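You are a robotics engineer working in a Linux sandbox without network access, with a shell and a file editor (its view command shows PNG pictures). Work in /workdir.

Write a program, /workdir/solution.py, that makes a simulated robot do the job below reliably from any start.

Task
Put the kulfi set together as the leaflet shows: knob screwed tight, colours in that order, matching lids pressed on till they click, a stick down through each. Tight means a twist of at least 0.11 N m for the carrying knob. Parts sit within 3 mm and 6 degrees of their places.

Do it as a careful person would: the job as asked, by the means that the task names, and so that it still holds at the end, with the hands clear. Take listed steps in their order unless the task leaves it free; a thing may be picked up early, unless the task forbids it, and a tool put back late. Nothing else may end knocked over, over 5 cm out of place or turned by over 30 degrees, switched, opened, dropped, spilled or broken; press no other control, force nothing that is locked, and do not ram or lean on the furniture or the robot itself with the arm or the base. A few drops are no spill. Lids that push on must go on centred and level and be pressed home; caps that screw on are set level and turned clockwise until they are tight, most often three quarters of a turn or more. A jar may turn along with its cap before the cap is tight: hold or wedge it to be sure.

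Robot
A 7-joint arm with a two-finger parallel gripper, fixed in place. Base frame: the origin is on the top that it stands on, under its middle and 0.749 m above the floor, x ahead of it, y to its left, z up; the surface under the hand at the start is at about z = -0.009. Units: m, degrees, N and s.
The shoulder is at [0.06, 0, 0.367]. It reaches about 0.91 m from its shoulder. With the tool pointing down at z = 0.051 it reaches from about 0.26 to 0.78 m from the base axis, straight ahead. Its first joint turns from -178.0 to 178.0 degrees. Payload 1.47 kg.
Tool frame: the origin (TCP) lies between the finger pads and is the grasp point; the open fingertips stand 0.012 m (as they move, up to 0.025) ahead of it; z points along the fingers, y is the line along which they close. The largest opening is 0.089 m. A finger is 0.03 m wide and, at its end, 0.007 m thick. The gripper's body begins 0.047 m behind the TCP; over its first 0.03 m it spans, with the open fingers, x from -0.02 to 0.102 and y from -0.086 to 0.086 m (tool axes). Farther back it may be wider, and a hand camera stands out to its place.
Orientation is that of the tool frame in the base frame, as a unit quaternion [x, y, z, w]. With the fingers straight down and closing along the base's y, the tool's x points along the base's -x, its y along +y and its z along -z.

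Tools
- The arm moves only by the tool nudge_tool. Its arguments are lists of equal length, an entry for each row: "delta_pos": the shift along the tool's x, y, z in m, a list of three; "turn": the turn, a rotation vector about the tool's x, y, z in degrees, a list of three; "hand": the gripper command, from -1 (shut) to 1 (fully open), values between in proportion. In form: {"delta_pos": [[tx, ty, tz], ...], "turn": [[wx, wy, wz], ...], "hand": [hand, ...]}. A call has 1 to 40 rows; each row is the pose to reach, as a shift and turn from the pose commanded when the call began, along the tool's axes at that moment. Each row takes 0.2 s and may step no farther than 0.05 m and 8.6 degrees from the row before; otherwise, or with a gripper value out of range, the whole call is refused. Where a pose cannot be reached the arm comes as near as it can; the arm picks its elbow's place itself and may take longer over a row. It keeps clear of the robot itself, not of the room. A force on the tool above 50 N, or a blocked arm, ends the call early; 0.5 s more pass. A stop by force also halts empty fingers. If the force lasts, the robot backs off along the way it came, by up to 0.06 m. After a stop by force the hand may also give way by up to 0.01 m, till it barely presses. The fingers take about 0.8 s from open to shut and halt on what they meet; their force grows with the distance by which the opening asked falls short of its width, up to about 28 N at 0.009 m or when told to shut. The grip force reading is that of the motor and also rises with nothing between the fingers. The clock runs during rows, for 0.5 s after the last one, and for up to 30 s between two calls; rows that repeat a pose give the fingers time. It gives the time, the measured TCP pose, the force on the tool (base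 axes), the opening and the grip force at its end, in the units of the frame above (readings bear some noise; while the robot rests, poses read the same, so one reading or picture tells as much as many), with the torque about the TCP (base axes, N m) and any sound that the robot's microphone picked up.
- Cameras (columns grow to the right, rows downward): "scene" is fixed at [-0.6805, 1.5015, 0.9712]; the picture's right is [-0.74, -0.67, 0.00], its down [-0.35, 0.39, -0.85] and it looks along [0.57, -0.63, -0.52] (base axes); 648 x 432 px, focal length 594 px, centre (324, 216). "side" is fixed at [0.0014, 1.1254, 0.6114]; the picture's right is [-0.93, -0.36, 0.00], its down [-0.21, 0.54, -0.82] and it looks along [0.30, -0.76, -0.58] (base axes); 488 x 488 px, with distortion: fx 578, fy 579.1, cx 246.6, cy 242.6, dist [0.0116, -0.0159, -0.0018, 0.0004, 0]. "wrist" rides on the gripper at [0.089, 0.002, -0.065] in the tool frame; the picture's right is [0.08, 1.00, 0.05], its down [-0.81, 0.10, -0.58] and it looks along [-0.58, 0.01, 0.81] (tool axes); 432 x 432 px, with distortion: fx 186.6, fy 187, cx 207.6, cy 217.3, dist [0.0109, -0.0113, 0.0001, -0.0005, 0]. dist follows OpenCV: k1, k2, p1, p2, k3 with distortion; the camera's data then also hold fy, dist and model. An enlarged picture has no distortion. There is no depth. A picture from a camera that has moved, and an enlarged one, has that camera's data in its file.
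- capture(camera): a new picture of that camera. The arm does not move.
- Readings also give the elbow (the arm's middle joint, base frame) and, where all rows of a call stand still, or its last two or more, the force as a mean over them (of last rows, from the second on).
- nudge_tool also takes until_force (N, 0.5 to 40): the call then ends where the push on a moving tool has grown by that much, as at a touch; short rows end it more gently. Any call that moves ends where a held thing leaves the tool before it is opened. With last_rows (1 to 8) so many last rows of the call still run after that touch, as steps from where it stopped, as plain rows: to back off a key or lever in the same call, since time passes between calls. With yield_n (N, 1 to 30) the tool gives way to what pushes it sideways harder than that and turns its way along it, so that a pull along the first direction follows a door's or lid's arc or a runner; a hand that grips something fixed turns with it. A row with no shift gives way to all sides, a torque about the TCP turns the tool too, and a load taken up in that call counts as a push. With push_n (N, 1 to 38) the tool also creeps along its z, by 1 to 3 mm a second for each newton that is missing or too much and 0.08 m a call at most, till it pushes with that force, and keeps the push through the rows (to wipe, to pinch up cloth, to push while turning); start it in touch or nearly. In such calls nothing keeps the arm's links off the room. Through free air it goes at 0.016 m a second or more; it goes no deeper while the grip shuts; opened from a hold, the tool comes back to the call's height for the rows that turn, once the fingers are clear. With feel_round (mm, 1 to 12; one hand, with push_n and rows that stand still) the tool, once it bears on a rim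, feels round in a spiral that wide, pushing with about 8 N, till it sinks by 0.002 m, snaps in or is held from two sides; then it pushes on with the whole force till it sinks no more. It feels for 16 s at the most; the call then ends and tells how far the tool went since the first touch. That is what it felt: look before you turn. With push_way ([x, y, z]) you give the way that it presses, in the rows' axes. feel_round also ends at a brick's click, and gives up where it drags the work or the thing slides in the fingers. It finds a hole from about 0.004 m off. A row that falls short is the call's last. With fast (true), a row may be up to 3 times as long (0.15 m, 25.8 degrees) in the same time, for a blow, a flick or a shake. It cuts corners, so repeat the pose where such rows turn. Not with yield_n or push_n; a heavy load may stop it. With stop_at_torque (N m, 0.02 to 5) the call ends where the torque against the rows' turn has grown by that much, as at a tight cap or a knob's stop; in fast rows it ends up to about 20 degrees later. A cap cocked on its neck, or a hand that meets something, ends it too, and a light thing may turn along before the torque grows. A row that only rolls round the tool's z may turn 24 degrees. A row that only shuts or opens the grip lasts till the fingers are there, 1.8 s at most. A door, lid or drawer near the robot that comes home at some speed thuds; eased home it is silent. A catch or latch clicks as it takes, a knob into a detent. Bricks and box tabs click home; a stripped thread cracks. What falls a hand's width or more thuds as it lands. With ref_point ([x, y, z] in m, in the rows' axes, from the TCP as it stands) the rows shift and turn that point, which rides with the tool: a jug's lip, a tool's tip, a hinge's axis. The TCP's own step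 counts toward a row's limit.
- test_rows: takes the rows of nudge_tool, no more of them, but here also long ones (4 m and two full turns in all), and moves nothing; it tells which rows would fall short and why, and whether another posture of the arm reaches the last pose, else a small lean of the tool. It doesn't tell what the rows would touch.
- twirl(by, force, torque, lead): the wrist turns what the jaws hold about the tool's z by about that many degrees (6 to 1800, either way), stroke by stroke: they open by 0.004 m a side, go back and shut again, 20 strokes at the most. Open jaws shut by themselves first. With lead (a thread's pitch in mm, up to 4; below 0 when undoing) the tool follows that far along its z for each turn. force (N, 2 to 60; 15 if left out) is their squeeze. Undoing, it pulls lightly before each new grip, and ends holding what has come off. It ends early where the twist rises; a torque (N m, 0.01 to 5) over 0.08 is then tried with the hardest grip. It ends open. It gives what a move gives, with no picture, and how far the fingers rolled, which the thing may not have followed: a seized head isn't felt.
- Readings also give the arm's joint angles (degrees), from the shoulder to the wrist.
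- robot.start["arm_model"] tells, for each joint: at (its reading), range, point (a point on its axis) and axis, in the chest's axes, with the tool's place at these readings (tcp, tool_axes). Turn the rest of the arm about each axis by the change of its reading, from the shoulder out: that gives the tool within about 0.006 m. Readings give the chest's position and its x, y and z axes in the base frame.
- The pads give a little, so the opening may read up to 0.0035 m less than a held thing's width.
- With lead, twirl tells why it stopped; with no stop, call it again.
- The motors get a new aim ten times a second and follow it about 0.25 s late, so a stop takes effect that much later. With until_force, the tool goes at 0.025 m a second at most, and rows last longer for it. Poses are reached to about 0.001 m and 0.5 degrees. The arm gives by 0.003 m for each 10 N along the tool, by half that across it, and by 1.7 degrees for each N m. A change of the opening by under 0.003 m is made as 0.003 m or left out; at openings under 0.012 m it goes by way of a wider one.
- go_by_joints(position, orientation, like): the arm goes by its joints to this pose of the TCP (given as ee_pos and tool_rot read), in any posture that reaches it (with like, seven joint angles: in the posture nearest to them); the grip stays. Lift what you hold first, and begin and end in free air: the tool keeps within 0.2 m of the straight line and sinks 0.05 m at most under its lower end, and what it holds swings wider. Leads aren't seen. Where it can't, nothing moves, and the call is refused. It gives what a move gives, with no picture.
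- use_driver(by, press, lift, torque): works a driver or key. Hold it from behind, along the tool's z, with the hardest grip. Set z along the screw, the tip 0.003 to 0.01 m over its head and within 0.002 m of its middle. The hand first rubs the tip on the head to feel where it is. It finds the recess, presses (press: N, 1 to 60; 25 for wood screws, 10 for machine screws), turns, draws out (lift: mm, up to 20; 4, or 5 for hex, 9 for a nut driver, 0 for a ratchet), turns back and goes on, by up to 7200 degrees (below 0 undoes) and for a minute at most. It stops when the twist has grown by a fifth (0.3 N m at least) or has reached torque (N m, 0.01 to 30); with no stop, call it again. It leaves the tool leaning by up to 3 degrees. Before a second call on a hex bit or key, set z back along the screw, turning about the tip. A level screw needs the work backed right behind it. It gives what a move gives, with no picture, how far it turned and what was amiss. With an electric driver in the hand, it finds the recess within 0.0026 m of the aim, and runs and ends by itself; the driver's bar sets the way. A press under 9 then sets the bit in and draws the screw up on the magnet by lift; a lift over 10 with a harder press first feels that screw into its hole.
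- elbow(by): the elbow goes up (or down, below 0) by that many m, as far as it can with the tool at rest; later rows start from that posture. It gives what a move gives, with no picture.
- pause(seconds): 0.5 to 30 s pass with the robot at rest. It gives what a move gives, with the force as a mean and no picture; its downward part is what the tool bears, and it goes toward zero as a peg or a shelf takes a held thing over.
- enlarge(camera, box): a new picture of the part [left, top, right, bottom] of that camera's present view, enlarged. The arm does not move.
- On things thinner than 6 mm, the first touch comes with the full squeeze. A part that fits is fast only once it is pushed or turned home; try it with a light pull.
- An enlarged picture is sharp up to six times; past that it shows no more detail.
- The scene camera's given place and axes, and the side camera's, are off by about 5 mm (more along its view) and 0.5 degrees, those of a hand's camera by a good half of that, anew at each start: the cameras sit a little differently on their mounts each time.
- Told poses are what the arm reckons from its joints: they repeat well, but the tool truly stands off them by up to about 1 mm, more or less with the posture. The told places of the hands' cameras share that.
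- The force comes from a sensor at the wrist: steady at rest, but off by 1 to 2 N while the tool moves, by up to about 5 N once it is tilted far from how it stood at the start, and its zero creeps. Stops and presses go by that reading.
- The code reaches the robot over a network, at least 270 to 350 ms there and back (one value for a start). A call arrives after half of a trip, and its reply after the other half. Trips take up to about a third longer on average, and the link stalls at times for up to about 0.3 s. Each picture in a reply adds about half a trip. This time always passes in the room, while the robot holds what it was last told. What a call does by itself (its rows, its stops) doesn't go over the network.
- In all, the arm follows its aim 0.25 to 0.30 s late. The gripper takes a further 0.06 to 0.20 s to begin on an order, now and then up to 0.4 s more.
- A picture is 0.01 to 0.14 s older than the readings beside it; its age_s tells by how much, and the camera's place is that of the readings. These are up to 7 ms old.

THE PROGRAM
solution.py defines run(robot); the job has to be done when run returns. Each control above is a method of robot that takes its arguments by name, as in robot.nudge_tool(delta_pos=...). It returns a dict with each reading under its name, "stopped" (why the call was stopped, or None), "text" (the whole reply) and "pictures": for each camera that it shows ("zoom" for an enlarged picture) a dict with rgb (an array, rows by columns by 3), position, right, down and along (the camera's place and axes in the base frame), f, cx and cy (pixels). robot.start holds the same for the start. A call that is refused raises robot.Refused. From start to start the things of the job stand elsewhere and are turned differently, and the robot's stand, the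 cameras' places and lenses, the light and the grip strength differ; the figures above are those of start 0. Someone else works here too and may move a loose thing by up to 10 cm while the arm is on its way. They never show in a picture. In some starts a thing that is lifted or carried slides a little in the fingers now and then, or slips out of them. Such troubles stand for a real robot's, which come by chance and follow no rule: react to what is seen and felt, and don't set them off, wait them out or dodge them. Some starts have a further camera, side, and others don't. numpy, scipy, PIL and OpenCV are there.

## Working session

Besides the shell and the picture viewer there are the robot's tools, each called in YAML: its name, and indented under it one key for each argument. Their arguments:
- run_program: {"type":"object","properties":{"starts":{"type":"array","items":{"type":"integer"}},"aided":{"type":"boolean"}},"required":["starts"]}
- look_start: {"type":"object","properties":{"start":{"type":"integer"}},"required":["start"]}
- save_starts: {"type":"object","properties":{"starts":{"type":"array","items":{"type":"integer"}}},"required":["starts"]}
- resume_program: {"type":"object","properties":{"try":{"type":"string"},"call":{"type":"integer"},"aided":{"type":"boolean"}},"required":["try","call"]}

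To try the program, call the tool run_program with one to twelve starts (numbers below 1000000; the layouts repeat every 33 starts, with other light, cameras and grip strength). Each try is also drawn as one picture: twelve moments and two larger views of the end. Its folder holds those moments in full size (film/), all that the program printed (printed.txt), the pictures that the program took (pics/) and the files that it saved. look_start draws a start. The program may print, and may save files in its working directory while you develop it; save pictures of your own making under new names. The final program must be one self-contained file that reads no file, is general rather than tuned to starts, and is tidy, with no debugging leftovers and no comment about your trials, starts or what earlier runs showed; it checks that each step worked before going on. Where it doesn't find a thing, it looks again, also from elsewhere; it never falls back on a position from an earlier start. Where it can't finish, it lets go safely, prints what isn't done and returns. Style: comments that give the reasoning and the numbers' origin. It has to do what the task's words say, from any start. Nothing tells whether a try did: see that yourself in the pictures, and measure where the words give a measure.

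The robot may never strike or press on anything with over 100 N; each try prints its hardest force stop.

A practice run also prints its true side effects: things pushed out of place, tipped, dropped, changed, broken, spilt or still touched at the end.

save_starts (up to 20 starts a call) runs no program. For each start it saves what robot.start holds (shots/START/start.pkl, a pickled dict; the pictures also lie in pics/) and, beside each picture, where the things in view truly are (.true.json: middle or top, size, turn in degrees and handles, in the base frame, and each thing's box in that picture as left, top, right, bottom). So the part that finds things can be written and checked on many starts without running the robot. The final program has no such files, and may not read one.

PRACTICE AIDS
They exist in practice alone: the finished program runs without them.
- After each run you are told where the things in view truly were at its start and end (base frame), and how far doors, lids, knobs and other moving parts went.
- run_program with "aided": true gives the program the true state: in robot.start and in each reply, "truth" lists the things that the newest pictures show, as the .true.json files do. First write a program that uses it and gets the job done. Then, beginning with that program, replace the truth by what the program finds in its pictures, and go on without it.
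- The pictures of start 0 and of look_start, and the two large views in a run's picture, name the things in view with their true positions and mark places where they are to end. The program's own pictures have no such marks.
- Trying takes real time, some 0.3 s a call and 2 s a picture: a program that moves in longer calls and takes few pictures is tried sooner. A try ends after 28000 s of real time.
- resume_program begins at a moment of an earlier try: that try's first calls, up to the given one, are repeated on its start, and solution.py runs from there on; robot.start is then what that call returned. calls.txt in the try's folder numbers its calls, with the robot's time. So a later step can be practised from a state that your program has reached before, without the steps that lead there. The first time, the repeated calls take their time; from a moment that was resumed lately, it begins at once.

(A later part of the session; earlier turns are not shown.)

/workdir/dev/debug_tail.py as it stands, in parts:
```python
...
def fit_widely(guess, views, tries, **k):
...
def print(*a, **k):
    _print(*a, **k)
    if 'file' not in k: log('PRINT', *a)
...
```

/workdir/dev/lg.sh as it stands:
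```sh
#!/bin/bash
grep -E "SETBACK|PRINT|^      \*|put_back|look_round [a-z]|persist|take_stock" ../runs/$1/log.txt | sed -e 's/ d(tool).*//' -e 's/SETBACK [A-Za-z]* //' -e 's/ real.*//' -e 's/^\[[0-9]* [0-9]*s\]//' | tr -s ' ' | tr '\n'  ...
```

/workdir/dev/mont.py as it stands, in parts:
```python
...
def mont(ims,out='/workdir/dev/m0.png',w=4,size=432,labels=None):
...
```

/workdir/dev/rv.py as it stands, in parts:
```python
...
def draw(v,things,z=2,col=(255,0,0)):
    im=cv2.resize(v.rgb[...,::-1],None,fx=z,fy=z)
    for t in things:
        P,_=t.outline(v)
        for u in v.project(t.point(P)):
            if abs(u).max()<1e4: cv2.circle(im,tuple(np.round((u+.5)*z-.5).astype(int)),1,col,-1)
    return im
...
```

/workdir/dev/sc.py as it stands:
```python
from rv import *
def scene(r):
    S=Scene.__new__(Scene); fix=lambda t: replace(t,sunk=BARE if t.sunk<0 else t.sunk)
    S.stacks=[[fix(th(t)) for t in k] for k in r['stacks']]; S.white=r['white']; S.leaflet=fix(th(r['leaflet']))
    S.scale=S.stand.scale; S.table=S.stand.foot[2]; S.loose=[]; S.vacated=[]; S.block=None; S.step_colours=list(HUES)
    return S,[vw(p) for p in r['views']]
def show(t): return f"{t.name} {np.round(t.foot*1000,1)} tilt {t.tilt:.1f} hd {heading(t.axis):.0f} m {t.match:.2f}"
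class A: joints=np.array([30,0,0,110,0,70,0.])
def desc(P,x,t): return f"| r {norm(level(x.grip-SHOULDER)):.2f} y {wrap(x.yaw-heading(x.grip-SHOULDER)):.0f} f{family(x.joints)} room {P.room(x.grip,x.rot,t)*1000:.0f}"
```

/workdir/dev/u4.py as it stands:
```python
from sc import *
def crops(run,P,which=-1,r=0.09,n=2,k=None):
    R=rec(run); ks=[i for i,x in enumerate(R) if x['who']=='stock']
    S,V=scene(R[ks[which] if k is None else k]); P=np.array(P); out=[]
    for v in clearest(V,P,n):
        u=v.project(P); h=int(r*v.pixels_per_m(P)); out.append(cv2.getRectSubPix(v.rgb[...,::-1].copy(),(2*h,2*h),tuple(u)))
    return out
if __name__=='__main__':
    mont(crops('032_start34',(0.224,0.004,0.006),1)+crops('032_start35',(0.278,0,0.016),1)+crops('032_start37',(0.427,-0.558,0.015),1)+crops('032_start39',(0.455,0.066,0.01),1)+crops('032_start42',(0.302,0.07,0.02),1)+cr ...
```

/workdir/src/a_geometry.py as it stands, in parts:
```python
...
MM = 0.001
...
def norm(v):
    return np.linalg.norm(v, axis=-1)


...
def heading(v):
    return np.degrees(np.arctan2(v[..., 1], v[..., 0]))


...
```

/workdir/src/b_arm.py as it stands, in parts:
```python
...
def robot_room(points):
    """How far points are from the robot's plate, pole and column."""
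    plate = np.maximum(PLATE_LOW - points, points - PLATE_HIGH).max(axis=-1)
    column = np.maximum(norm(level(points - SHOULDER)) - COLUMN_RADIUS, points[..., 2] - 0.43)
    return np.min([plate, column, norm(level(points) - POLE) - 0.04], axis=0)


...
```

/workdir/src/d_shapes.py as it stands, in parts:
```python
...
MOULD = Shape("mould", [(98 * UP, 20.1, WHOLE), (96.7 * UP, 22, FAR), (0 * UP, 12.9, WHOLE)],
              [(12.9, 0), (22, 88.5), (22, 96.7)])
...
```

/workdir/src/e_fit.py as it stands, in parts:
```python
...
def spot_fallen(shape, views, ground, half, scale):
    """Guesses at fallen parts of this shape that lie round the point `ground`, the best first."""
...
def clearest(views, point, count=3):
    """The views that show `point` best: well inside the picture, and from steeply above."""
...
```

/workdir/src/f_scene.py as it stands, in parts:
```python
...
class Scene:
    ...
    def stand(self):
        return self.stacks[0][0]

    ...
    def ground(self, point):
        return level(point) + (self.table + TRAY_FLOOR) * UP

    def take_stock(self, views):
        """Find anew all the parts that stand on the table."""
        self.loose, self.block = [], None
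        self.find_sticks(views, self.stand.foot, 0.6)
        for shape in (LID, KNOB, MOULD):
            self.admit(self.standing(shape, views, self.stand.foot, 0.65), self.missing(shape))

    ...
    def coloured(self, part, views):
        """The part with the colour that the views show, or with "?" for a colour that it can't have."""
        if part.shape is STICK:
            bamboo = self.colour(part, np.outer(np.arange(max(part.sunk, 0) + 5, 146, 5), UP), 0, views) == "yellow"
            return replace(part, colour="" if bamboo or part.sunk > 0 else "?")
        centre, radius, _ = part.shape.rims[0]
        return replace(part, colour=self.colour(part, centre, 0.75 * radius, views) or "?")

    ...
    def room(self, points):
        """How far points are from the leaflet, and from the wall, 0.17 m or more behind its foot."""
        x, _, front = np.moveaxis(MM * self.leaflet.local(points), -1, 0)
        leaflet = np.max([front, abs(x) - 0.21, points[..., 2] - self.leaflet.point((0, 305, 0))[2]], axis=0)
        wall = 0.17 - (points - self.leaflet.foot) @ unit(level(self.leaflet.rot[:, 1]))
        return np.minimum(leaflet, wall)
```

run_program:
  starts: [213,223,224,225,226,227,228,229,230,233,235,236]

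```text
start 213: the program ran to its end; ended at 1577 s after 796 calls; force stops 0; side effects: none; picture: runs/033_start213/film.png
truly, at the start (base frame, m): kulfi stand middle [0.281, 0.042, 0.054], turned -118.0 degrees; green kulfi mould middle [0.399, 0.351, 0.045], turned 127.0 degrees; bamboo stick middle [0.44, 0.222, 0.075], turned -117.0 degrees; pink kulfi mould middle [0.276, 0.331, 0.045], turned 0.0 degrees; bamboo stick middle [0.409, 0.238, 0.075], turned -117.0 degrees; yellow kulfi mould middle [0.354, 0.277, 0.045], turned -39.0 degrees; bamboo stick middle [0.461, 0.264, 0.075], turned -117.0 degrees; green kulfi mould middle [0.362, 0.191, 0.045], turned -6.0 degrees; bamboo stick middle [0.432, 0.275, 0.075], turned -157.0 degrees; pink kulfi mould middle [0.237, 0.431, 0.041], turned -3.0 degrees; bamboo stick middle [0.482, 0.305, 0.075], turned -124.0 degrees; yellow kulfi mould middle [0.272, 0.226, 0.045], turned -146.0 degrees; bamboo stick middle [0.456, 0.321, 0.075], turned -63.0 degrees; carrying knob middle [0.305, -0.329, 0.013], turned -159.0 degrees; green mould lid middle [0.162, -0.163, 0.007], turned 154.0 degrees; pink mould lid middle [0.211, -0.277, 0.007], turned -99.0 degrees
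truly, at the end (base frame, m): kulfi stand middle [0.281, 0.042, 0.054], turned -118.0 degrees; green kulfi mould middle [0.312, 0.099, 0.049], turned 16.0 degrees; bamboo stick middle [0.249, -0.015, 0.08], turned -136.0 degrees; pink kulfi mould middle [0.247, 0.098, 0.049], turned 100.0 degrees; bamboo stick middle [0.216, 0.04, 0.08], turned 153.0 degrees; yellow kulfi mould middle [0.346, 0.044, 0.049], turned 130.0 degrees; bamboo stick middle [0.315, -0.013, 0.08], turned -99.0 degrees; green kulfi mould middle [0.249, -0.015, 0.049], turned -47.0 degrees; bamboo stick middle [0.247, 0.098, 0.08], turned -118.0 degrees; pink kulfi mould middle [0.316, -0.014, 0.049], turned -120.0 degrees; bamboo stick middle [0.346, 0.043, 0.08], turned -155.0 degrees; yellow kulfi mould middle [0.216, 0.04, 0.049], turned -35.0 degrees; bamboo stick middle [0.312, 0.099, 0.08], turned 167.0 degrees; carrying knob middle [0.281, 0.042, 0.124], turned -177.0 degrees; green mould lid middle [0.312, 0.099, 0.103], turned -137.0 degrees; pink mould lid middle [0.247, 0.098, 0.103], turned -9.0 degrees
669 the stick is no longer where it was

start 223: the program ran to its end; ended at 1467 s after 728 calls; force stops 0; side effects: none; picture: runs/033_start223/film.png
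truly, at the start (base frame, m): kulfi stand middle [0.29, 0.063, 0.057], turned -105.0 degrees; green kulfi mould middle [0.164, 0.442, 0.044], turned -82.0 degrees; bamboo stick middle [0.424, 0.26, 0.077], turned -113.0 degrees; pink kulfi mould middle [0.336, 0.326, 0.048], turned 145.0 degrees; bamboo stick middle [0.391, 0.265, 0.077], turned -92.0 degrees; yellow kulfi mould middle [0.205, 0.26, 0.048], turned 111.0 degrees; bamboo stick middle [0.421, 0.309, 0.077], turned -72.0 degrees; green kulfi mould middle [0.33, 0.401, 0.048], turned -26.0 degrees; bamboo stick middle [0.392, 0.308, 0.077], turned -115.0 degrees; pink kulfi mould middle [0.103, 0.365, 0.044], turned 154.0 degrees; bamboo stick middle [0.422, 0.349, 0.077], turned -38.0 degrees; yellow kulfi mould middle [0.308, 0.256, 0.048], turned 178.0 degrees; bamboo stick middle [0.394, 0.352, 0.077], turned -92.0 degrees; carrying knob middle [0.371, -0.217, 0.018], turned -39.0 degrees; green mould lid middle [0.195, -0.272, 0.012], turned -103.0 degrees; pink mould lid middle [0.302, -0.221, 0.012], turned -30.0 degrees
truly, at the end (base frame, m): kulfi stand middle [0.29, 0.063, 0.057], turned -105.0 degrees; green kulfi mould middle [0.273, 0.004, 0.052], turned -151.0 degrees; bamboo stick middle [0.274, 0.004, 0.081], turned 156.0 degrees; pink kulfi mould middle [0.333, 0.019, 0.052], turned 147.0 degrees; bamboo stick middle [0.229, 0.048, 0.081], turned -133.0 degrees; yellow kulfi mould middle [0.23, 0.047, 0.052], turned -46.0 degrees; bamboo stick middle [0.333, 0.019, 0.081], turned -76.0 degrees; green kulfi mould middle [0.306, 0.122, 0.052], turned -116.0 degrees; bamboo stick middle [0.247, 0.106, 0.081], turned 17.0 degrees; pink kulfi mould middle [0.246, 0.106, 0.052],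 turned 45.0 degrees; bamboo stick middle [0.348, 0.079, 0.081], turned -17.0 degrees; yellow kulfi mould middle [0.349, 0.079, 0.052], turned 76.0 degrees; bamboo stick middle [0.306, 0.123, 0.081], turned 140.0 degrees; carrying knob middle [0.29, 0.063, 0.122], turned 164.0 degrees; green mould lid middle [0.306, 0.122, 0.102], turned -24.0 degrees; pink mould lid middle [0.246, 0.106, 0.102], turned 42.0 degrees

start 224: the program ran to its end; ended at 1395 s after 734 calls; force stops 0; side effects: none; picture: runs/033_start224/film.png
truly, at the start (base frame, m): kulfi stand middle [0.315, 0.173, 0.052], turned -81.0 degrees; pink kulfi mould middle [0.307, 0.327, 0.044], turned 152.0 degrees; bamboo stick middle [0.42, 0.349, 0.072], turned -101.0 degrees; green kulfi mould middle [0.365, 0.526, 0.044], turned 2.0 degrees; bamboo stick middle [0.392, 0.351, 0.072], turned -85.0 degrees; yellow kulfi mould middle [0.202, 0.384, 0.044], turned 159.0 degrees; bamboo stick middle [0.428, 0.391, 0.072], turned -101.0 degrees; pink kulfi mould middle [0.179, 0.513, 0.039], turned 95.0 degrees; bamboo stick middle [0.397, 0.397, 0.072], turned -101.0 degrees; green kulfi mould middle [0.342, 0.417, 0.044], turned 177.0 degrees; bamboo stick middle [0.437, 0.433, 0.072], turned -101.0 degrees; yellow kulfi mould middle [0.307, 0.543, 0.044], turned 105.0 degrees; bamboo stick middle [0.406, 0.438, 0.072], turned -136.0 degrees; carrying knob middle [0.374, -0.099, 0.014], turned 152.0 degrees; pink mould lid middle [0.183, -0.106, 0.008], turned -140.0 degrees; green mould lid middle [0.272, -0.036, 0.008], turned -9.0 degrees
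truly, at the end (base frame, m): kulfi stand middle [0.314, 0.173, 0.052], turned -81.0 degrees; pink kulfi mould middle [0.323, 0.114, 0.047], turned -138.0 degrees; bamboo stick middle [0.257, 0.194, 0.075], turned -41.0 degrees; green kulfi mould middle [0.371, 0.151, 0.047], turned -19.0 degrees; bamboo stick middle [0.267, 0.134, 0.075], turned 126.0 degrees; yellow kulfi mould middle [0.266, 0.135, 0.047], turned 130.0 degrees; bamboo stick middle [0.305, 0.233, 0.075], turned -111.0 degrees; pink kulfi mould middle [0.304, 0.233, 0.047], turned 25.0 degrees; bamboo stick middle [0.323, 0.113, 0.075], turned 87.0 degrees; green kulfi mould middle [0.257, 0.194, 0.047], turned 39.0 degrees; bamboo stick middle [0.361, 0.211, 0.075], turned -71.0 degrees; yellow kulfi mould middle [0.361, 0.211, 0.047], turned 66.0 degrees; bamboo stick middle [0.371, 0.151, 0.075], turned -159.0 degrees; carrying knob middle [0.314, 0.173, 0.116], turned -177.0 degrees; pink mould lid middle [0.304, 0.233, 0.097], turned -106.0 degrees; green mould lid middle [0.371, 0.151, 0.097], turned 0.0 degrees
386 the fingers missed the pink lid
393 the pink lid is no longer where it was

start 225: the program ran to its end; ended at 1498 s after 765 calls; force stops 0; side effects: none; picture: runs/033_start225/film.png
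truly, at the start (base frame, m): kulfi stand middle [0.254, 0.252, 0.065], turned -104.0 degrees; yellow kulfi mould middle [0.123, 0.404, 0.055], turned 40.0 degrees; bamboo stick middle [0.21, 0.634, 0.087], turned 29.0 degrees; pink kulfi mould middle [0.203, 0.517, 0.055], turned 49.0 degrees; bamboo stick middle [0.216, 0.598, 0.087], turned 20.0 degrees; green kulfi mould middle [0.269, 0.544, 0.055], turned 159.0 degrees; bamboo stick middle [0.165, 0.624, 0.087], turned -7.0 degrees; yellow kulfi mould middle [0.102, 0.476, 0.055], turned 34.0 degrees; bamboo stick middle [0.165, 0.588, 0.087], turned 6.0 degrees; pink kulfi mould middle [0.031, 0.495, 0.051], turned -2.0 degrees; bamboo stick middle [0.113, 0.619, 0.088], turned 6.0 degrees; green kulfi mould middle [0.287, 0.442, 0.055], turned 44.0 degrees; bamboo stick middle [0.12, 0.588, 0.087], turned 14.0 degrees; carrying knob middle [0.403, -0.053, 0.022], turned -67.0 degrees; yellow mould lid middle [0.325, -0.059, 0.015], turned -39.0 degrees; pink mould lid middle [0.217, 0.05, 0.015], turned 103.0 degrees
truly, at the end (base frame, m): kulfi stand middle [0.254, 0.252, 0.065], turned -104.0 degrees; yellow kulfi mould middle [0.238, 0.185, 0.06], turned -139.0 degrees; bamboo stick middle [0.271, 0.319, 0.092], turned -23.0 degrees; pink kulfi mould middle [0.205, 0.299, 0.06], turned -26.0 degrees; bamboo stick middle [0.304, 0.205, 0.092], turned -22.0 degrees; green kulfi mould middle [0.32, 0.272, 0.06], turned -133.0 degrees; bamboo stick middle [0.321, 0.272, 0.092], turned -36.0 degrees; yellow kulfi mould middle [0.27, 0.318, 0.06], turned 124.0 degrees; bamboo stick middle [0.187, 0.232, 0.092], turned -8.0 degrees; pink kulfi mould middle [0.304, 0.204, 0.06], turned -74.0 degrees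; bamboo stick middle [0.205, 0.299, 0.092], turned -22.0 degrees; green kulfi mould middle [0.188, 0.233, 0.06], turned 65.0 degrees; bamboo stick middle [0.238, 0.184, 0.092], turned 133.0 degrees; carrying knob middle [0.254, 0.252, 0.138], turned 48.0 degrees; yellow mould lid middle [0.27, 0.318, 0.116], turned -129.0 degrees; pink mould lid middle [0.205, 0.299, 0.116], turned -132.0 degrees
72 the black knob is not where it should be

start 226: the program ran to its end; ended at 1375 s after 691 calls; force stops 0; side effects: none; picture: runs/033_start226/film.png
truly, at the start (base frame, m): kulfi stand middle [0.269, 0.196, 0.055], turned -94.0 degrees; pink kulfi mould middle [0.114, 0.38, 0.047], turned 79.0 degrees; bamboo stick middle [0.32, 0.531, 0.075], turned 65.0 degrees; green kulfi mould middle [0.039, 0.48, 0.043], turned -179.0 degrees; bamboo stick middle [0.353, 0.535, 0.075], turned 96.0 degrees; yellow kulfi mould middle [0.253, 0.476, 0.047], turned 178.0 degrees; bamboo stick middle [0.322, 0.49, 0.075], turned 93.0 degrees; pink kulfi mould middle [0.155, 0.47, 0.047], turned 77.0 degrees; bamboo stick middle [0.358, 0.494, 0.075], turned 96.0 degrees; green kulfi mould middle [0.246, 0.55, 0.047], turned -162.0 degrees; bamboo stick middle [0.327, 0.449, 0.075], turned 107.0 degrees; yellow kulfi mould middle [0.254, 0.393, 0.047], turned -144.0 degrees; bamboo stick middle [0.362, 0.452, 0.075], turned 96.0 degrees; carrying knob middle [0.355, -0.127, 0.019], turned 147.0 degrees; pink mould lid middle [0.174, -0.068, 0.013], turned 1.0 degrees; green mould lid middle [0.177, -0.006, 0.013], turned -20.0 degrees
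truly, at the end (base frame, m): kulfi stand middle [0.268, 0.196, 0.055], turned -94.0 degrees; pink kulfi mould middle [0.265, 0.136, 0.05], turned -123.0 degrees; bamboo stick middle [0.272, 0.255, 0.078], turned 56.0 degrees; green kulfi mould middle [0.219, 0.228, 0.05], turned -149.0 degrees; bamboo stick middle [0.321, 0.222, 0.078], turned 76.0 degrees; yellow kulfi mould middle [0.321, 0.222, 0.05], turned 116.0 degrees; bamboo stick middle [0.218, 0.228, 0.078], turned 134.0 degrees; pink kulfi mould middle [0.272, 0.254, 0.05], turned 47.0 degrees; bamboo stick middle [0.317, 0.164, 0.078], turned 66.0 degrees; green kulfi mould middle [0.317, 0.163, 0.05], turned -161.0 degrees; bamboo stick middle [0.215, 0.17, 0.078], turned 126.0 degrees; yellow kulfi mould middle [0.215, 0.17, 0.05], turned -23.0 degrees; bamboo stick middle [0.265, 0.136, 0.078], turned -44.0 degrees; carrying knob middle [0.268, 0.196, 0.118], turned -114.0 degrees; pink mould lid middle [0.272, 0.254, 0.099], turned 141.0 degrees; green mould lid middle [0.317, 0.163, 0.099], turned 3.0 degrees

start 227: the program ran to its end; ended at 1526 s after 793 calls; force stops 0; side effects: none; picture: runs/033_start227/film.png
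truly, at the start (base frame, m): kulfi stand middle [0.427, 0.025, 0.058], turned -128.0 degrees; yellow kulfi mould middle [0.633, 0.167, 0.048], turned -59.0 degrees; bamboo stick middle [0.658, 0.061, 0.08], turned -154.0 degrees; pink kulfi mould middle [0.715, 0.233, 0.048], turned 44.0 degrees; bamboo stick middle [0.64, 0.098, 0.08], turned -149.0 degrees; green kulfi mould middle [0.451, 0.386, 0.044], turned -49.0 degrees; bamboo stick middle [0.704, 0.087, 0.08], turned -168.0 degrees; yellow kulfi mould middle [0.622, 0.266, 0.048], turned -47.0 degrees; bamboo stick middle [0.687, 0.116, 0.08], turned -154.0 degrees; pink kulfi mould middle [0.573, 0.14, 0.048], turned -6.0 degrees; bamboo stick middle [0.743, 0.105, 0.08], turned -135.0 degrees; green kulfi mould middle [0.535, 0.202, 0.048], turned 36.0 degrees; bamboo stick middle [0.731, 0.143, 0.08], turned -162.0 degrees; carrying knob middle [0.286, -0.336, 0.015], turned -43.0 degrees; yellow mould lid middle [0.288, -0.078, 0.008], turned 44.0 degrees; pink mould lid middle [0.255, -0.21, 0.008], turned 93.0 degrees
truly, at the end (base frame, m): kulfi stand middle [0.427, 0.026, 0.058], turned -128.0 degrees; yellow kulfi mould middle [0.385, -0.028, 0.053], turned -85.0 degrees; bamboo stick middle [0.658, 0.061, 0.08], turned -154.0 degrees; pink kulfi mould middle [0.454, -0.037, 0.053], turned 34.0 degrees; bamboo stick middle [0.64, 0.098, 0.08], turned -149.0 degrees; green kulfi mould middle [0.614, 0.381, 0.011], turned 162.0 degrees; bamboo stick middle [0.704, 0.087, 0.08], turned -168.0 degrees; yellow kulfi mould middle [0.47, 0.08, 0.053], turned -71.0 degrees; bamboo stick middle [0.687, 0.116, 0.08], turned -154.0 degrees; pink kulfi mould middle [0.401, 0.09, 0.053], turned 45.0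 degrees; bamboo stick middle [0.743, 0.105, 0.08], turned -135.0 degrees; green kulfi mould middle [0.359, 0.034, 0.053], turned -154.0 degrees; bamboo stick middle [0.731, 0.143, 0.08], turned -162.0 degrees; carrying knob middle [0.427, 0.026, 0.131], turned -86.0 degrees; yellow mould lid middle [0.288, -0.078, 0.008], turned 44.0 degrees; pink mould lid middle [0.255, -0.21, 0.008], turned 93.0 degrees
301 it slipped out of the fingers
357 no green mould is in sight
410 no green mould is in sight
467 no green mould is in sight
520 no green mould is in sight
573 no green mould is in sight
630 no green mould is in sight
683 no green mould is in sight
740 no green mould is in sight
793 no green mould is in sight
Stopped: no green mould is in sight.  Not fitted: 1 x mould, 6 x lid, 6 x stick

start 228: the program ran to its end; ended at 1489 s after 766 calls; force stops 0; side effects: none; picture: runs/033_start228/film.png
truly, at the start (base frame, m): kulfi stand middle [0.271, 0.127, 0.056], turned -50.0 degrees; green kulfi mould middle [0.341, 0.355, 0.047], turned 36.0 degrees; bamboo stick middle [0.268, 0.577, 0.077], turned -13.0 degrees; pink kulfi mould middle [0.255, 0.361, 0.047], turned -121.0 degrees; bamboo stick middle [0.277, 0.547, 0.077], turned 17.0 degrees; yellow kulfi mould middle [0.233, 0.45, 0.047], turned 141.0 degrees; bamboo stick middle [0.226, 0.565, 0.077], turned 43.0 degrees; green kulfi mould middle [0.354, 0.457, 0.047], turned 148.0 degrees; bamboo stick middle [0.236, 0.53, 0.077], turned 15.0 degrees; pink kulfi mould middle [0.055, 0.415, 0.043], turned 156.0 degrees; bamboo stick middle [0.184, 0.55, 0.077], turned 12.0 degrees; yellow kulfi mould middle [0.157, 0.396, 0.047], turned -61.0 degrees; bamboo stick middle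 [0.193, 0.522, 0.077], turned 17.0 degrees; carrying knob middle [0.451, -0.047, 0.017], turned 21.0 degrees; green mould lid middle [0.278, -0.075, 0.01], turned 168.0 degrees; pink mould lid middle [0.417, -0.172, 0.01], turned 124.0 degrees
truly, at the end (base frame, m): kulfi stand middle [0.269, 0.126, 0.056], turned -51.0 degrees; green kulfi mould middle [0.229, 0.175, 0.051], turned 88.0 degrees; bamboo stick middle [0.33, 0.137, 0.081], turned -55.0 degrees; pink kulfi mould middle [0.207, 0.116, 0.051], turned -131.0 degrees; bamboo stick middle [0.309, 0.079, 0.081], turned 96.0 degrees; yellow kulfi mould middle [0.292, 0.185, 0.051], turned 160.0 degrees; bamboo stick middle [0.292, 0.186, 0.081], turned 11.0 degrees; green kulfi mould middle [0.309, 0.079, 0.051], turned 34.0 degrees; bamboo stick middle [0.247, 0.068, 0.081], turned -47.0 degrees; pink kulfi mould middle [0.331, 0.137, 0.051], turned 115.0 degrees; bamboo stick middle [0.229, 0.176, 0.081], turned -104.0 degrees; yellow kulfi mould middle [0.246, 0.067, 0.051], turned -101.0 degrees; bamboo stick middle [0.208, 0.116, 0.081], turned 114.0 degrees; carrying knob middle [0.269, 0.126, 0.123], turned -68.0 degrees; green mould lid middle [0.309, 0.079, 0.103], turned -142.0 degrees; pink mould lid middle [0.207, 0.116, 0.103], turned 163.0 degrees
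681 it slipped out of the fingers

start 229: the program ran to its end; ended at 1565 s after 773 calls; force stops 0; side effects: none; picture: runs/033_start229/film.png
truly, at the start (base frame, m): kulfi stand middle [0.296, -0.002, 0.059], turned -132.0 degrees; green kulfi mould middle [0.317, 0.368, 0.05], turned 177.0 degrees; bamboo stick middle [0.46, 0.188, 0.08], turned -97.0 degrees; pink kulfi mould middle [0.34, 0.261, 0.05], turned 161.0 degrees; bamboo stick middle [0.427, 0.196, 0.08], turned -97.0 degrees; yellow kulfi mould middle [0.34, 0.173, 0.05], turned 136.0 degrees; bamboo stick middle [0.466, 0.236, 0.08], turned -97.0 degrees; green kulfi mould middle [0.376, 0.321, 0.05], turned 142.0 degrees; bamboo stick middle [0.433, 0.24, 0.08], turned -97.0 degrees; pink kulfi mould middle [0.053, 0.34, 0.046], turned 52.0 degrees; bamboo stick middle [0.471, 0.276, 0.08], turned -97.0 degrees; yellow kulfi mould middle [0.243, 0.229, 0.05], turned -180.0 degrees; bamboo stick middle [0.438, 0.281, 0.08], turned -97.0 degrees; carrying knob middle [0.257, -0.373, 0.019], turned -161.0 degrees; green mould lid middle [0.113, -0.351, 0.013], turned -31.0 degrees; pink mould lid middle [0.219, -0.264, 0.013], turned 91.0 degrees
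truly, at the end (base frame, m): kulfi stand middle [0.296, -0.002, 0.059], turned -132.0 degrees; green kulfi mould middle [0.276, 0.059, 0.054], turned 148.0 degrees; bamboo stick middle [0.277, 0.059, 0.083], turned -149.0 degrees; pink kulfi mould middle [0.358, -0.015, 0.054], turned -17.0 degrees; bamboo stick middle [0.234, 0.011, 0.083], turned 43.0 degrees; yellow kulfi mould middle [0.339, 0.044, 0.054], turned 136.0 degrees; bamboo stick middle [0.315, -0.062, 0.083], turned 73.0 degrees; green kulfi mould middle [0.316, -0.062, 0.054], turned -99.0 degrees; bamboo stick middle [0.253, -0.048, 0.083], turned 55.0 degrees; pink kulfi mould middle [0.234, 0.012, 0.054], turned 165.0 degrees; bamboo stick middle [0.358, -0.015, 0.083], turned -127.0 degrees; yellow kulfi mould middle [0.252, -0.048, 0.054], turned 71.0 degrees; bamboo stick middle [0.34, 0.045, 0.083], turned 122.0 degrees; carrying knob middle [0.296, -0.002, 0.126], turned 137.0 degrees; green mould lid middle [0.276, 0.059, 0.106], turned 59.0 degrees; pink mould lid middle [0.234, 0.012, 0.106], turned 156.0 degrees
70 the black knob is not where it should be

start 230: the program ran to its end; ended at 1480 s after 737 calls; force stops 0; side effects: none; picture: runs/033_start230/film.png
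truly, at the start (base frame, m): kulfi stand middle [0.303, 0.234, 0.051], turned -99.0 degrees; green kulfi mould middle [-0.023, 0.6, 0.039], turned -134.0 degrees; bamboo stick middle [0.32, 0.433, 0.071], turned -124.0 degrees; yellow kulfi mould middle [0.247, 0.368, 0.043], turned 19.0 degrees; bamboo stick middle [0.289, 0.438, 0.071], turned -97.0 degrees; pink kulfi mould middle [0.196, 0.546, 0.043], turned -27.0 degrees; bamboo stick middle [0.328, 0.475, 0.071], turned -132.0 degrees; green kulfi mould middle [0.144, 0.359, 0.043], turned -48.0 degrees; bamboo stick middle [0.298, 0.48, 0.071], turned -74.0 degrees; yellow kulfi mould middle [0.201, 0.456, 0.043], turned 44.0 degrees; bamboo stick middle [0.331, 0.516, 0.071], turned -97.0 degrees; pink kulfi mould middle [0.013, 0.467, 0.039], turned 167.0 degrees; bamboo stick middle [0.299, 0.52, 0.071], turned -117.0 degrees; carrying knob middle [0.403, -0.122, 0.014], turned 41.0 degrees; green mould lid middle [0.322, -0.139, 0.008], turned -1.0 degrees; yellow mould lid middle [0.197, -0.111, 0.008], turned 139.0 degrees
truly, at the end (base frame, m): kulfi stand middle [0.303, 0.234, 0.051], turned -101.0 degrees; green kulfi mould middle [0.314, 0.293, 0.046], turned 157.0 degrees; bamboo stick middle [0.292, 0.175, 0.074], turned -114.0 degrees; yellow kulfi mould middle [0.257, 0.274, 0.046], turned -61.0 degrees; bamboo stick middle [0.246, 0.215, 0.074], turned -26.0 degrees; pink kulfi mould middle [0.36, 0.255, 0.046], turned -46.0 degrees; bamboo stick middle [0.349, 0.195, 0.074], turned -161.0 degrees; green kulfi mould middle [0.292, 0.175, 0.046], turned -88.0 degrees; bamboo stick middle [0.258, 0.274, 0.074], turned -86.0 degrees; yellow kulfi mould middle [0.349, 0.195, 0.046],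 turned 171.0 degrees; bamboo stick middle [0.36, 0.255, 0.074], turned -119.0 degrees; pink kulfi mould middle [0.246, 0.214, 0.046], turned 81.0 degrees; bamboo stick middle [0.314, 0.293, 0.074], turned -149.0 degrees; carrying knob middle [0.303, 0.234, 0.115], turned 53.0 degrees; green mould lid middle [0.292, 0.175, 0.096], turned 88.0 degrees; yellow mould lid middle [0.349, 0.195, 0.096], turned -175.0 degrees
634 the stick is no longer where it was

start 233: the program ran to its end; ended at 1545 s after 817 calls; force stops 0; side effects: none; picture: runs/033_start233/film.png
truly, at the start (base frame, m): kulfi stand middle [0.329, 0.154, 0.059], turned -62.0 degrees; green kulfi mould middle [0.022, 0.472, 0.046], turned -99.0 degrees; bamboo stick middle [0.396, 0.409, 0.079], turned -88.0 degrees; pink kulfi mould middle [0.27, 0.511, 0.05], turned -81.0 degrees; bamboo stick middle [0.362, 0.404, 0.079], turned -59.0 degrees; yellow kulfi mould middle [0.258, 0.447, 0.05], turned 177.0 degrees; bamboo stick middle [0.384, 0.455, 0.079], turned -128.0 degrees; green kulfi mould middle [0.296, 0.348, 0.05], turned 34.0 degrees; bamboo stick middle [0.354, 0.447, 0.079], turned -79.0 degrees; pink kulfi mould middle [0.178, 0.418, 0.05], turned -9.0 degrees; bamboo stick middle [0.377, 0.497, 0.079], turned -115.0 degrees; yellow kulfi mould middle [0.204, 0.351, 0.05], turned -173.0 degrees; bamboo stick middle [0.343, 0.492, 0.079], turned -115.0 degrees; carrying knob middle [0.264, -0.191, 0.019], turned 134.0 degrees; green mould lid middle [0.257, -0.076, 0.013], turned 153.0 degrees; pink mould lid middle [0.374, -0.036, 0.013], turned 47.0 degrees
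truly, at the end (base frame, m): kulfi stand middle [0.329, 0.154, 0.059], turned -62.0 degrees; green kulfi mould middle [0.299, 0.21, 0.054], turned -178.0 degrees; bamboo stick middle [0.295, 0.101, 0.083], turned -159.0 degrees; pink kulfi mould middle [0.392, 0.152, 0.054], turned -111.0 degrees; bamboo stick middle [0.266, 0.155, 0.083], turned 72.0 degrees; yellow kulfi mould middle [0.362, 0.208, 0.054], turned 72.0 degrees; bamboo stick middle [0.298, 0.21, 0.083], turned -125.0 degrees; green kulfi mould middle [0.358, 0.098, 0.054], turned -112.0 degrees; bamboo stick middle [0.358, 0.098, 0.083], turned -96.0 degrees; pink kulfi mould middle [0.266, 0.156, 0.054], turned 1.0 degrees; bamboo stick middle [0.362, 0.208, 0.083], turned -147.0 degrees; yellow kulfi mould middle [0.294, 0.1, 0.054], turned -32.0 degrees; bamboo stick middle [0.391, 0.152, 0.083], turned -147.0 degrees; carrying knob middle [0.329, 0.154, 0.126], turned -140.0 degrees; green mould lid middle [0.358, 0.098, 0.106], turned -88.0 degrees; pink mould lid middle [0.266, 0.156, 0.106], turned 96.0 degrees
344 the yellow lid is not where it should be
682 it slipped out of the fingers

start 235: the program ran to its end; ended at 1481 s after 760 calls; force stops 0; side effects: none; picture: runs/033_start235/film.png
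truly, at the start (base frame, m): kulfi stand middle [0.437, 0.068, 0.065], turned -111.0 degrees; yellow kulfi mould middle [0.482, 0.277, 0.055], turned -169.0 degrees; bamboo stick middle [0.646, 0.218, 0.087], turned -166.0 degrees; pink kulfi mould middle [0.535, 0.425, 0.055], turned -20.0 degrees; bamboo stick middle [0.617, 0.232, 0.087], turned -121.0 degrees; green kulfi mould middle [0.492, 0.365, 0.055], turned 63.0 degrees; bamboo stick middle [0.67, 0.255, 0.087], turned -96.0 degrees; yellow kulfi mould middle [0.629, 0.366, 0.055], turned -150.0 degrees; bamboo stick middle [0.641, 0.271, 0.087], turned -134.0 degrees; pink kulfi mould middle [0.57, 0.326, 0.055], turned 110.0 degrees; bamboo stick middle [0.698, 0.295, 0.087], turned -121.0 degrees; green kulfi mould middle [0.553, 0.261, 0.055], turned -159.0 degrees; bamboo stick middle [0.666, 0.315, 0.087], turned -148.0 degrees; carrying knob middle [0.421, -0.111, 0.022], turned 133.0 degrees; yellow mould lid middle [0.189, -0.105, 0.015], turned 39.0 degrees; pink mould lid middle [0.265, -0.164, 0.015], turned 59.0 degrees
truly, at the end (base frame, m): kulfi stand middle [0.437, 0.068, 0.065], turned -111.0 degrees; yellow kulfi mould middle [0.413, 0.004, 0.06], turned 175.0 degrees; bamboo stick middle [0.413, 0.003, 0.092], turned -178.0 degrees; pink kulfi mould middle [0.481, 0.016, 0.06], turned -50.0 degrees; bamboo stick middle [0.369, 0.057, 0.092], turned -130.0 degrees; green kulfi mould middle [0.504, 0.079, 0.06], turned 33.0 degrees; bamboo stick middle [0.481, 0.016, 0.092], turned -7.0 degrees; yellow kulfi mould middle [0.461, 0.132, 0.06], turned 140.0 degrees; bamboo stick middle [0.394, 0.122, 0.092], turned -133.0 degrees; pink kulfi mould middle [0.394, 0.121, 0.06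], turned 150.0 degrees; bamboo stick middle [0.504, 0.08, 0.092], turned -109.0 degrees; green kulfi mould middle [0.37, 0.057, 0.06], turned 39.0 degrees; bamboo stick middle [0.461, 0.133, 0.092], turned -157.0 degrees; carrying knob middle [0.437, 0.068, 0.138], turned -156.0 degrees; yellow mould lid middle [0.461, 0.132, 0.116], turned 99.0 degrees; pink mould lid middle [0.481, 0.016, 0.116], turned -42.0 degrees
62 no black knob is in sight

start 236: the program ran to its end; ended at 1286 s after 675 calls; force stops 0; side effects: none; picture: runs/033_start236/film.png
truly, at the start (base frame, m): kulfi stand middle [0.445, 0.049, 0.059], turned -129.0 degrees; pink kulfi mould middle [0.583, 0.183, 0.05], turned 119.0 degrees; bamboo stick middle [0.666, 0.101, 0.079], turned -162.0 degrees; green kulfi mould middle [0.5, 0.243, 0.05], turned 46.0 degrees; bamboo stick middle [0.654, 0.126, 0.079], turned -169.0 degrees; yellow kulfi mould middle [0.583, 0.264, 0.05], turned 138.0 degrees; bamboo stick middle [0.708, 0.111, 0.079], turned -162.0 degrees; pink kulfi mould middle [0.55, 0.429, 0.046], turned -153.0 degrees; bamboo stick middle [0.697, 0.14, 0.079], turned -128.0 degrees; green kulfi mould middle [0.659, 0.208, 0.05], turned -29.0 degrees; bamboo stick middle [0.746, 0.123, 0.079], turned -146.0 degrees; yellow kulfi mould middle [0.699, 0.257, 0.05], turned -42.0 degrees; bamboo stick middle [0.737, 0.159, 0.079], turned -162.0 degrees; carrying knob middle [0.225, -0.255, 0.021], turned 39.0 degrees; pink mould lid middle [0.304, -0.144, 0.015], turned -113.0 degrees; green mould lid middle [0.192, -0.12, 0.015], turned -154.0 degrees
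truly, at the end (base frame, m): kulfi stand middle [0.445, 0.049, 0.059], turned -130.0 degrees; pink kulfi mould middle [0.405, 0.002, 0.054], turned 87.0 degrees; bamboo stick middle [0.405, 0.003, 0.082], turned -172.0 degrees; green kulfi mould middle [0.424, 0.106, 0.054], turned -44.0 degrees; bamboo stick middle [0.384, 0.059, 0.082], turned -167.0 degrees; yellow kulfi mould middle [0.385, 0.059, 0.054], turned 141.0 degrees; bamboo stick middle [0.466, -0.009, 0.082], turned -159.0 degrees; pink kulfi mould middle [0.484, 0.096, 0.054], turned 116.0 degrees; bamboo stick middle [0.424, 0.107, 0.082], turned 162.0 degrees; green kulfi mould middle [0.466, -0.008, 0.054], turned 50.0 degrees; bamboo stick middle [0.505, 0.039, 0.082], turned -159.0 degrees; yellow kulfi mould middle [0.504, 0.039, 0.054], turned 8.0 degrees; bamboo stick middle [0.484, 0.095, 0.082], turned 170.0 degrees; carrying knob middle [0.445, 0.049, 0.123], turned 126.0 degrees; pink mould lid middle [0.405, 0.002, 0.104], turned -47.0 degrees; green mould lid middle [0.466, -0.008, 0.104], turned -113.0 degrees
```

```bash
cd /workdir/dev; cp -r ../src ../backup/src_033; for r in ../runs/033_*; do echo -n "${r##*start}:$(grep -c snap $r/log.txt) "; done; echo; ./lg.sh 033_start227 | tail -1 | cut -c1-700; cat > u7.py <<'E'
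from u4 import *
run='033_start227'; R=rec(run); ks=[i for i,x in enumerate(R) if x['who']=='stock']; P=np.array([0.614,0.381,0.011])
S,V=scene(R[ks[1]]); S.take_stock(V)
G=spot_fallen(MOULD,V,S.ground(S.stand.foot),0.6,S.scale); ims=[]
print(len(G),[(i,round(heading(g.axis))) for i,g in enumerate(G) if norm(g.middle-P)<0.04])
for g in [g for g in G if norm(g.middle-P)<0.04]:
    near=clearest(V,g.middle,4); p=fit_widely(g,near,3,shift=3*MM,turn=6,pivot=g.middle,reach=4*MM); print(show(S.coloured(p,near)),robot_room(p.middle),S.room(p.middle),p.bottom-S.table)
    ims+=[draw(v,[p]) for v in near]
mont(crops(run,P,1,n=4)+ims[:4],w=4,size=400)
E
python3 u7.py
```

```text
213:6 223:6 224:6 225:6 226:6 227:0 228:6 229:6 230:6 233:6 235:6 236:6 
 green mould r 0.436; it slipped out of the fingers; take_stock #41; no green mould is in sight; take_stock #42; no green mould is in sight; take_stock #43; no green mould is in sight; take_stock #44; no green mould is in sight; take_stock #45; no green mould is in sight; take_stock #46; no green mould is in sight; take_stock #47; no green mould is in sight; take_stock #48; no green mould is in sight; take_stock #49; no green mould is in sight; PRINT Stopped: no green mould is in sight. Not fitted: 1 x mould, 6 x lid, 6 x stick;
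246 [(39, 27), (42, -65), (103, 121)]
green mould [568.  357.6   4.1] tilt 82.1 hd 26 m 0.74 0.497640856986298 0.2783749841917316 -0.0015149647161212098
green mould [543.8 446.4  21.6] tilt 89.5 hd -62 m 0.25 0.4411757552041037 0.31086346574504053 0.006958785878634889
green mould [638.  292.8  -0.1] tilt 76.4 hd 124 m 0.29 0.4587582045270041 0.2821115403915265 -0.005460137294591643
```

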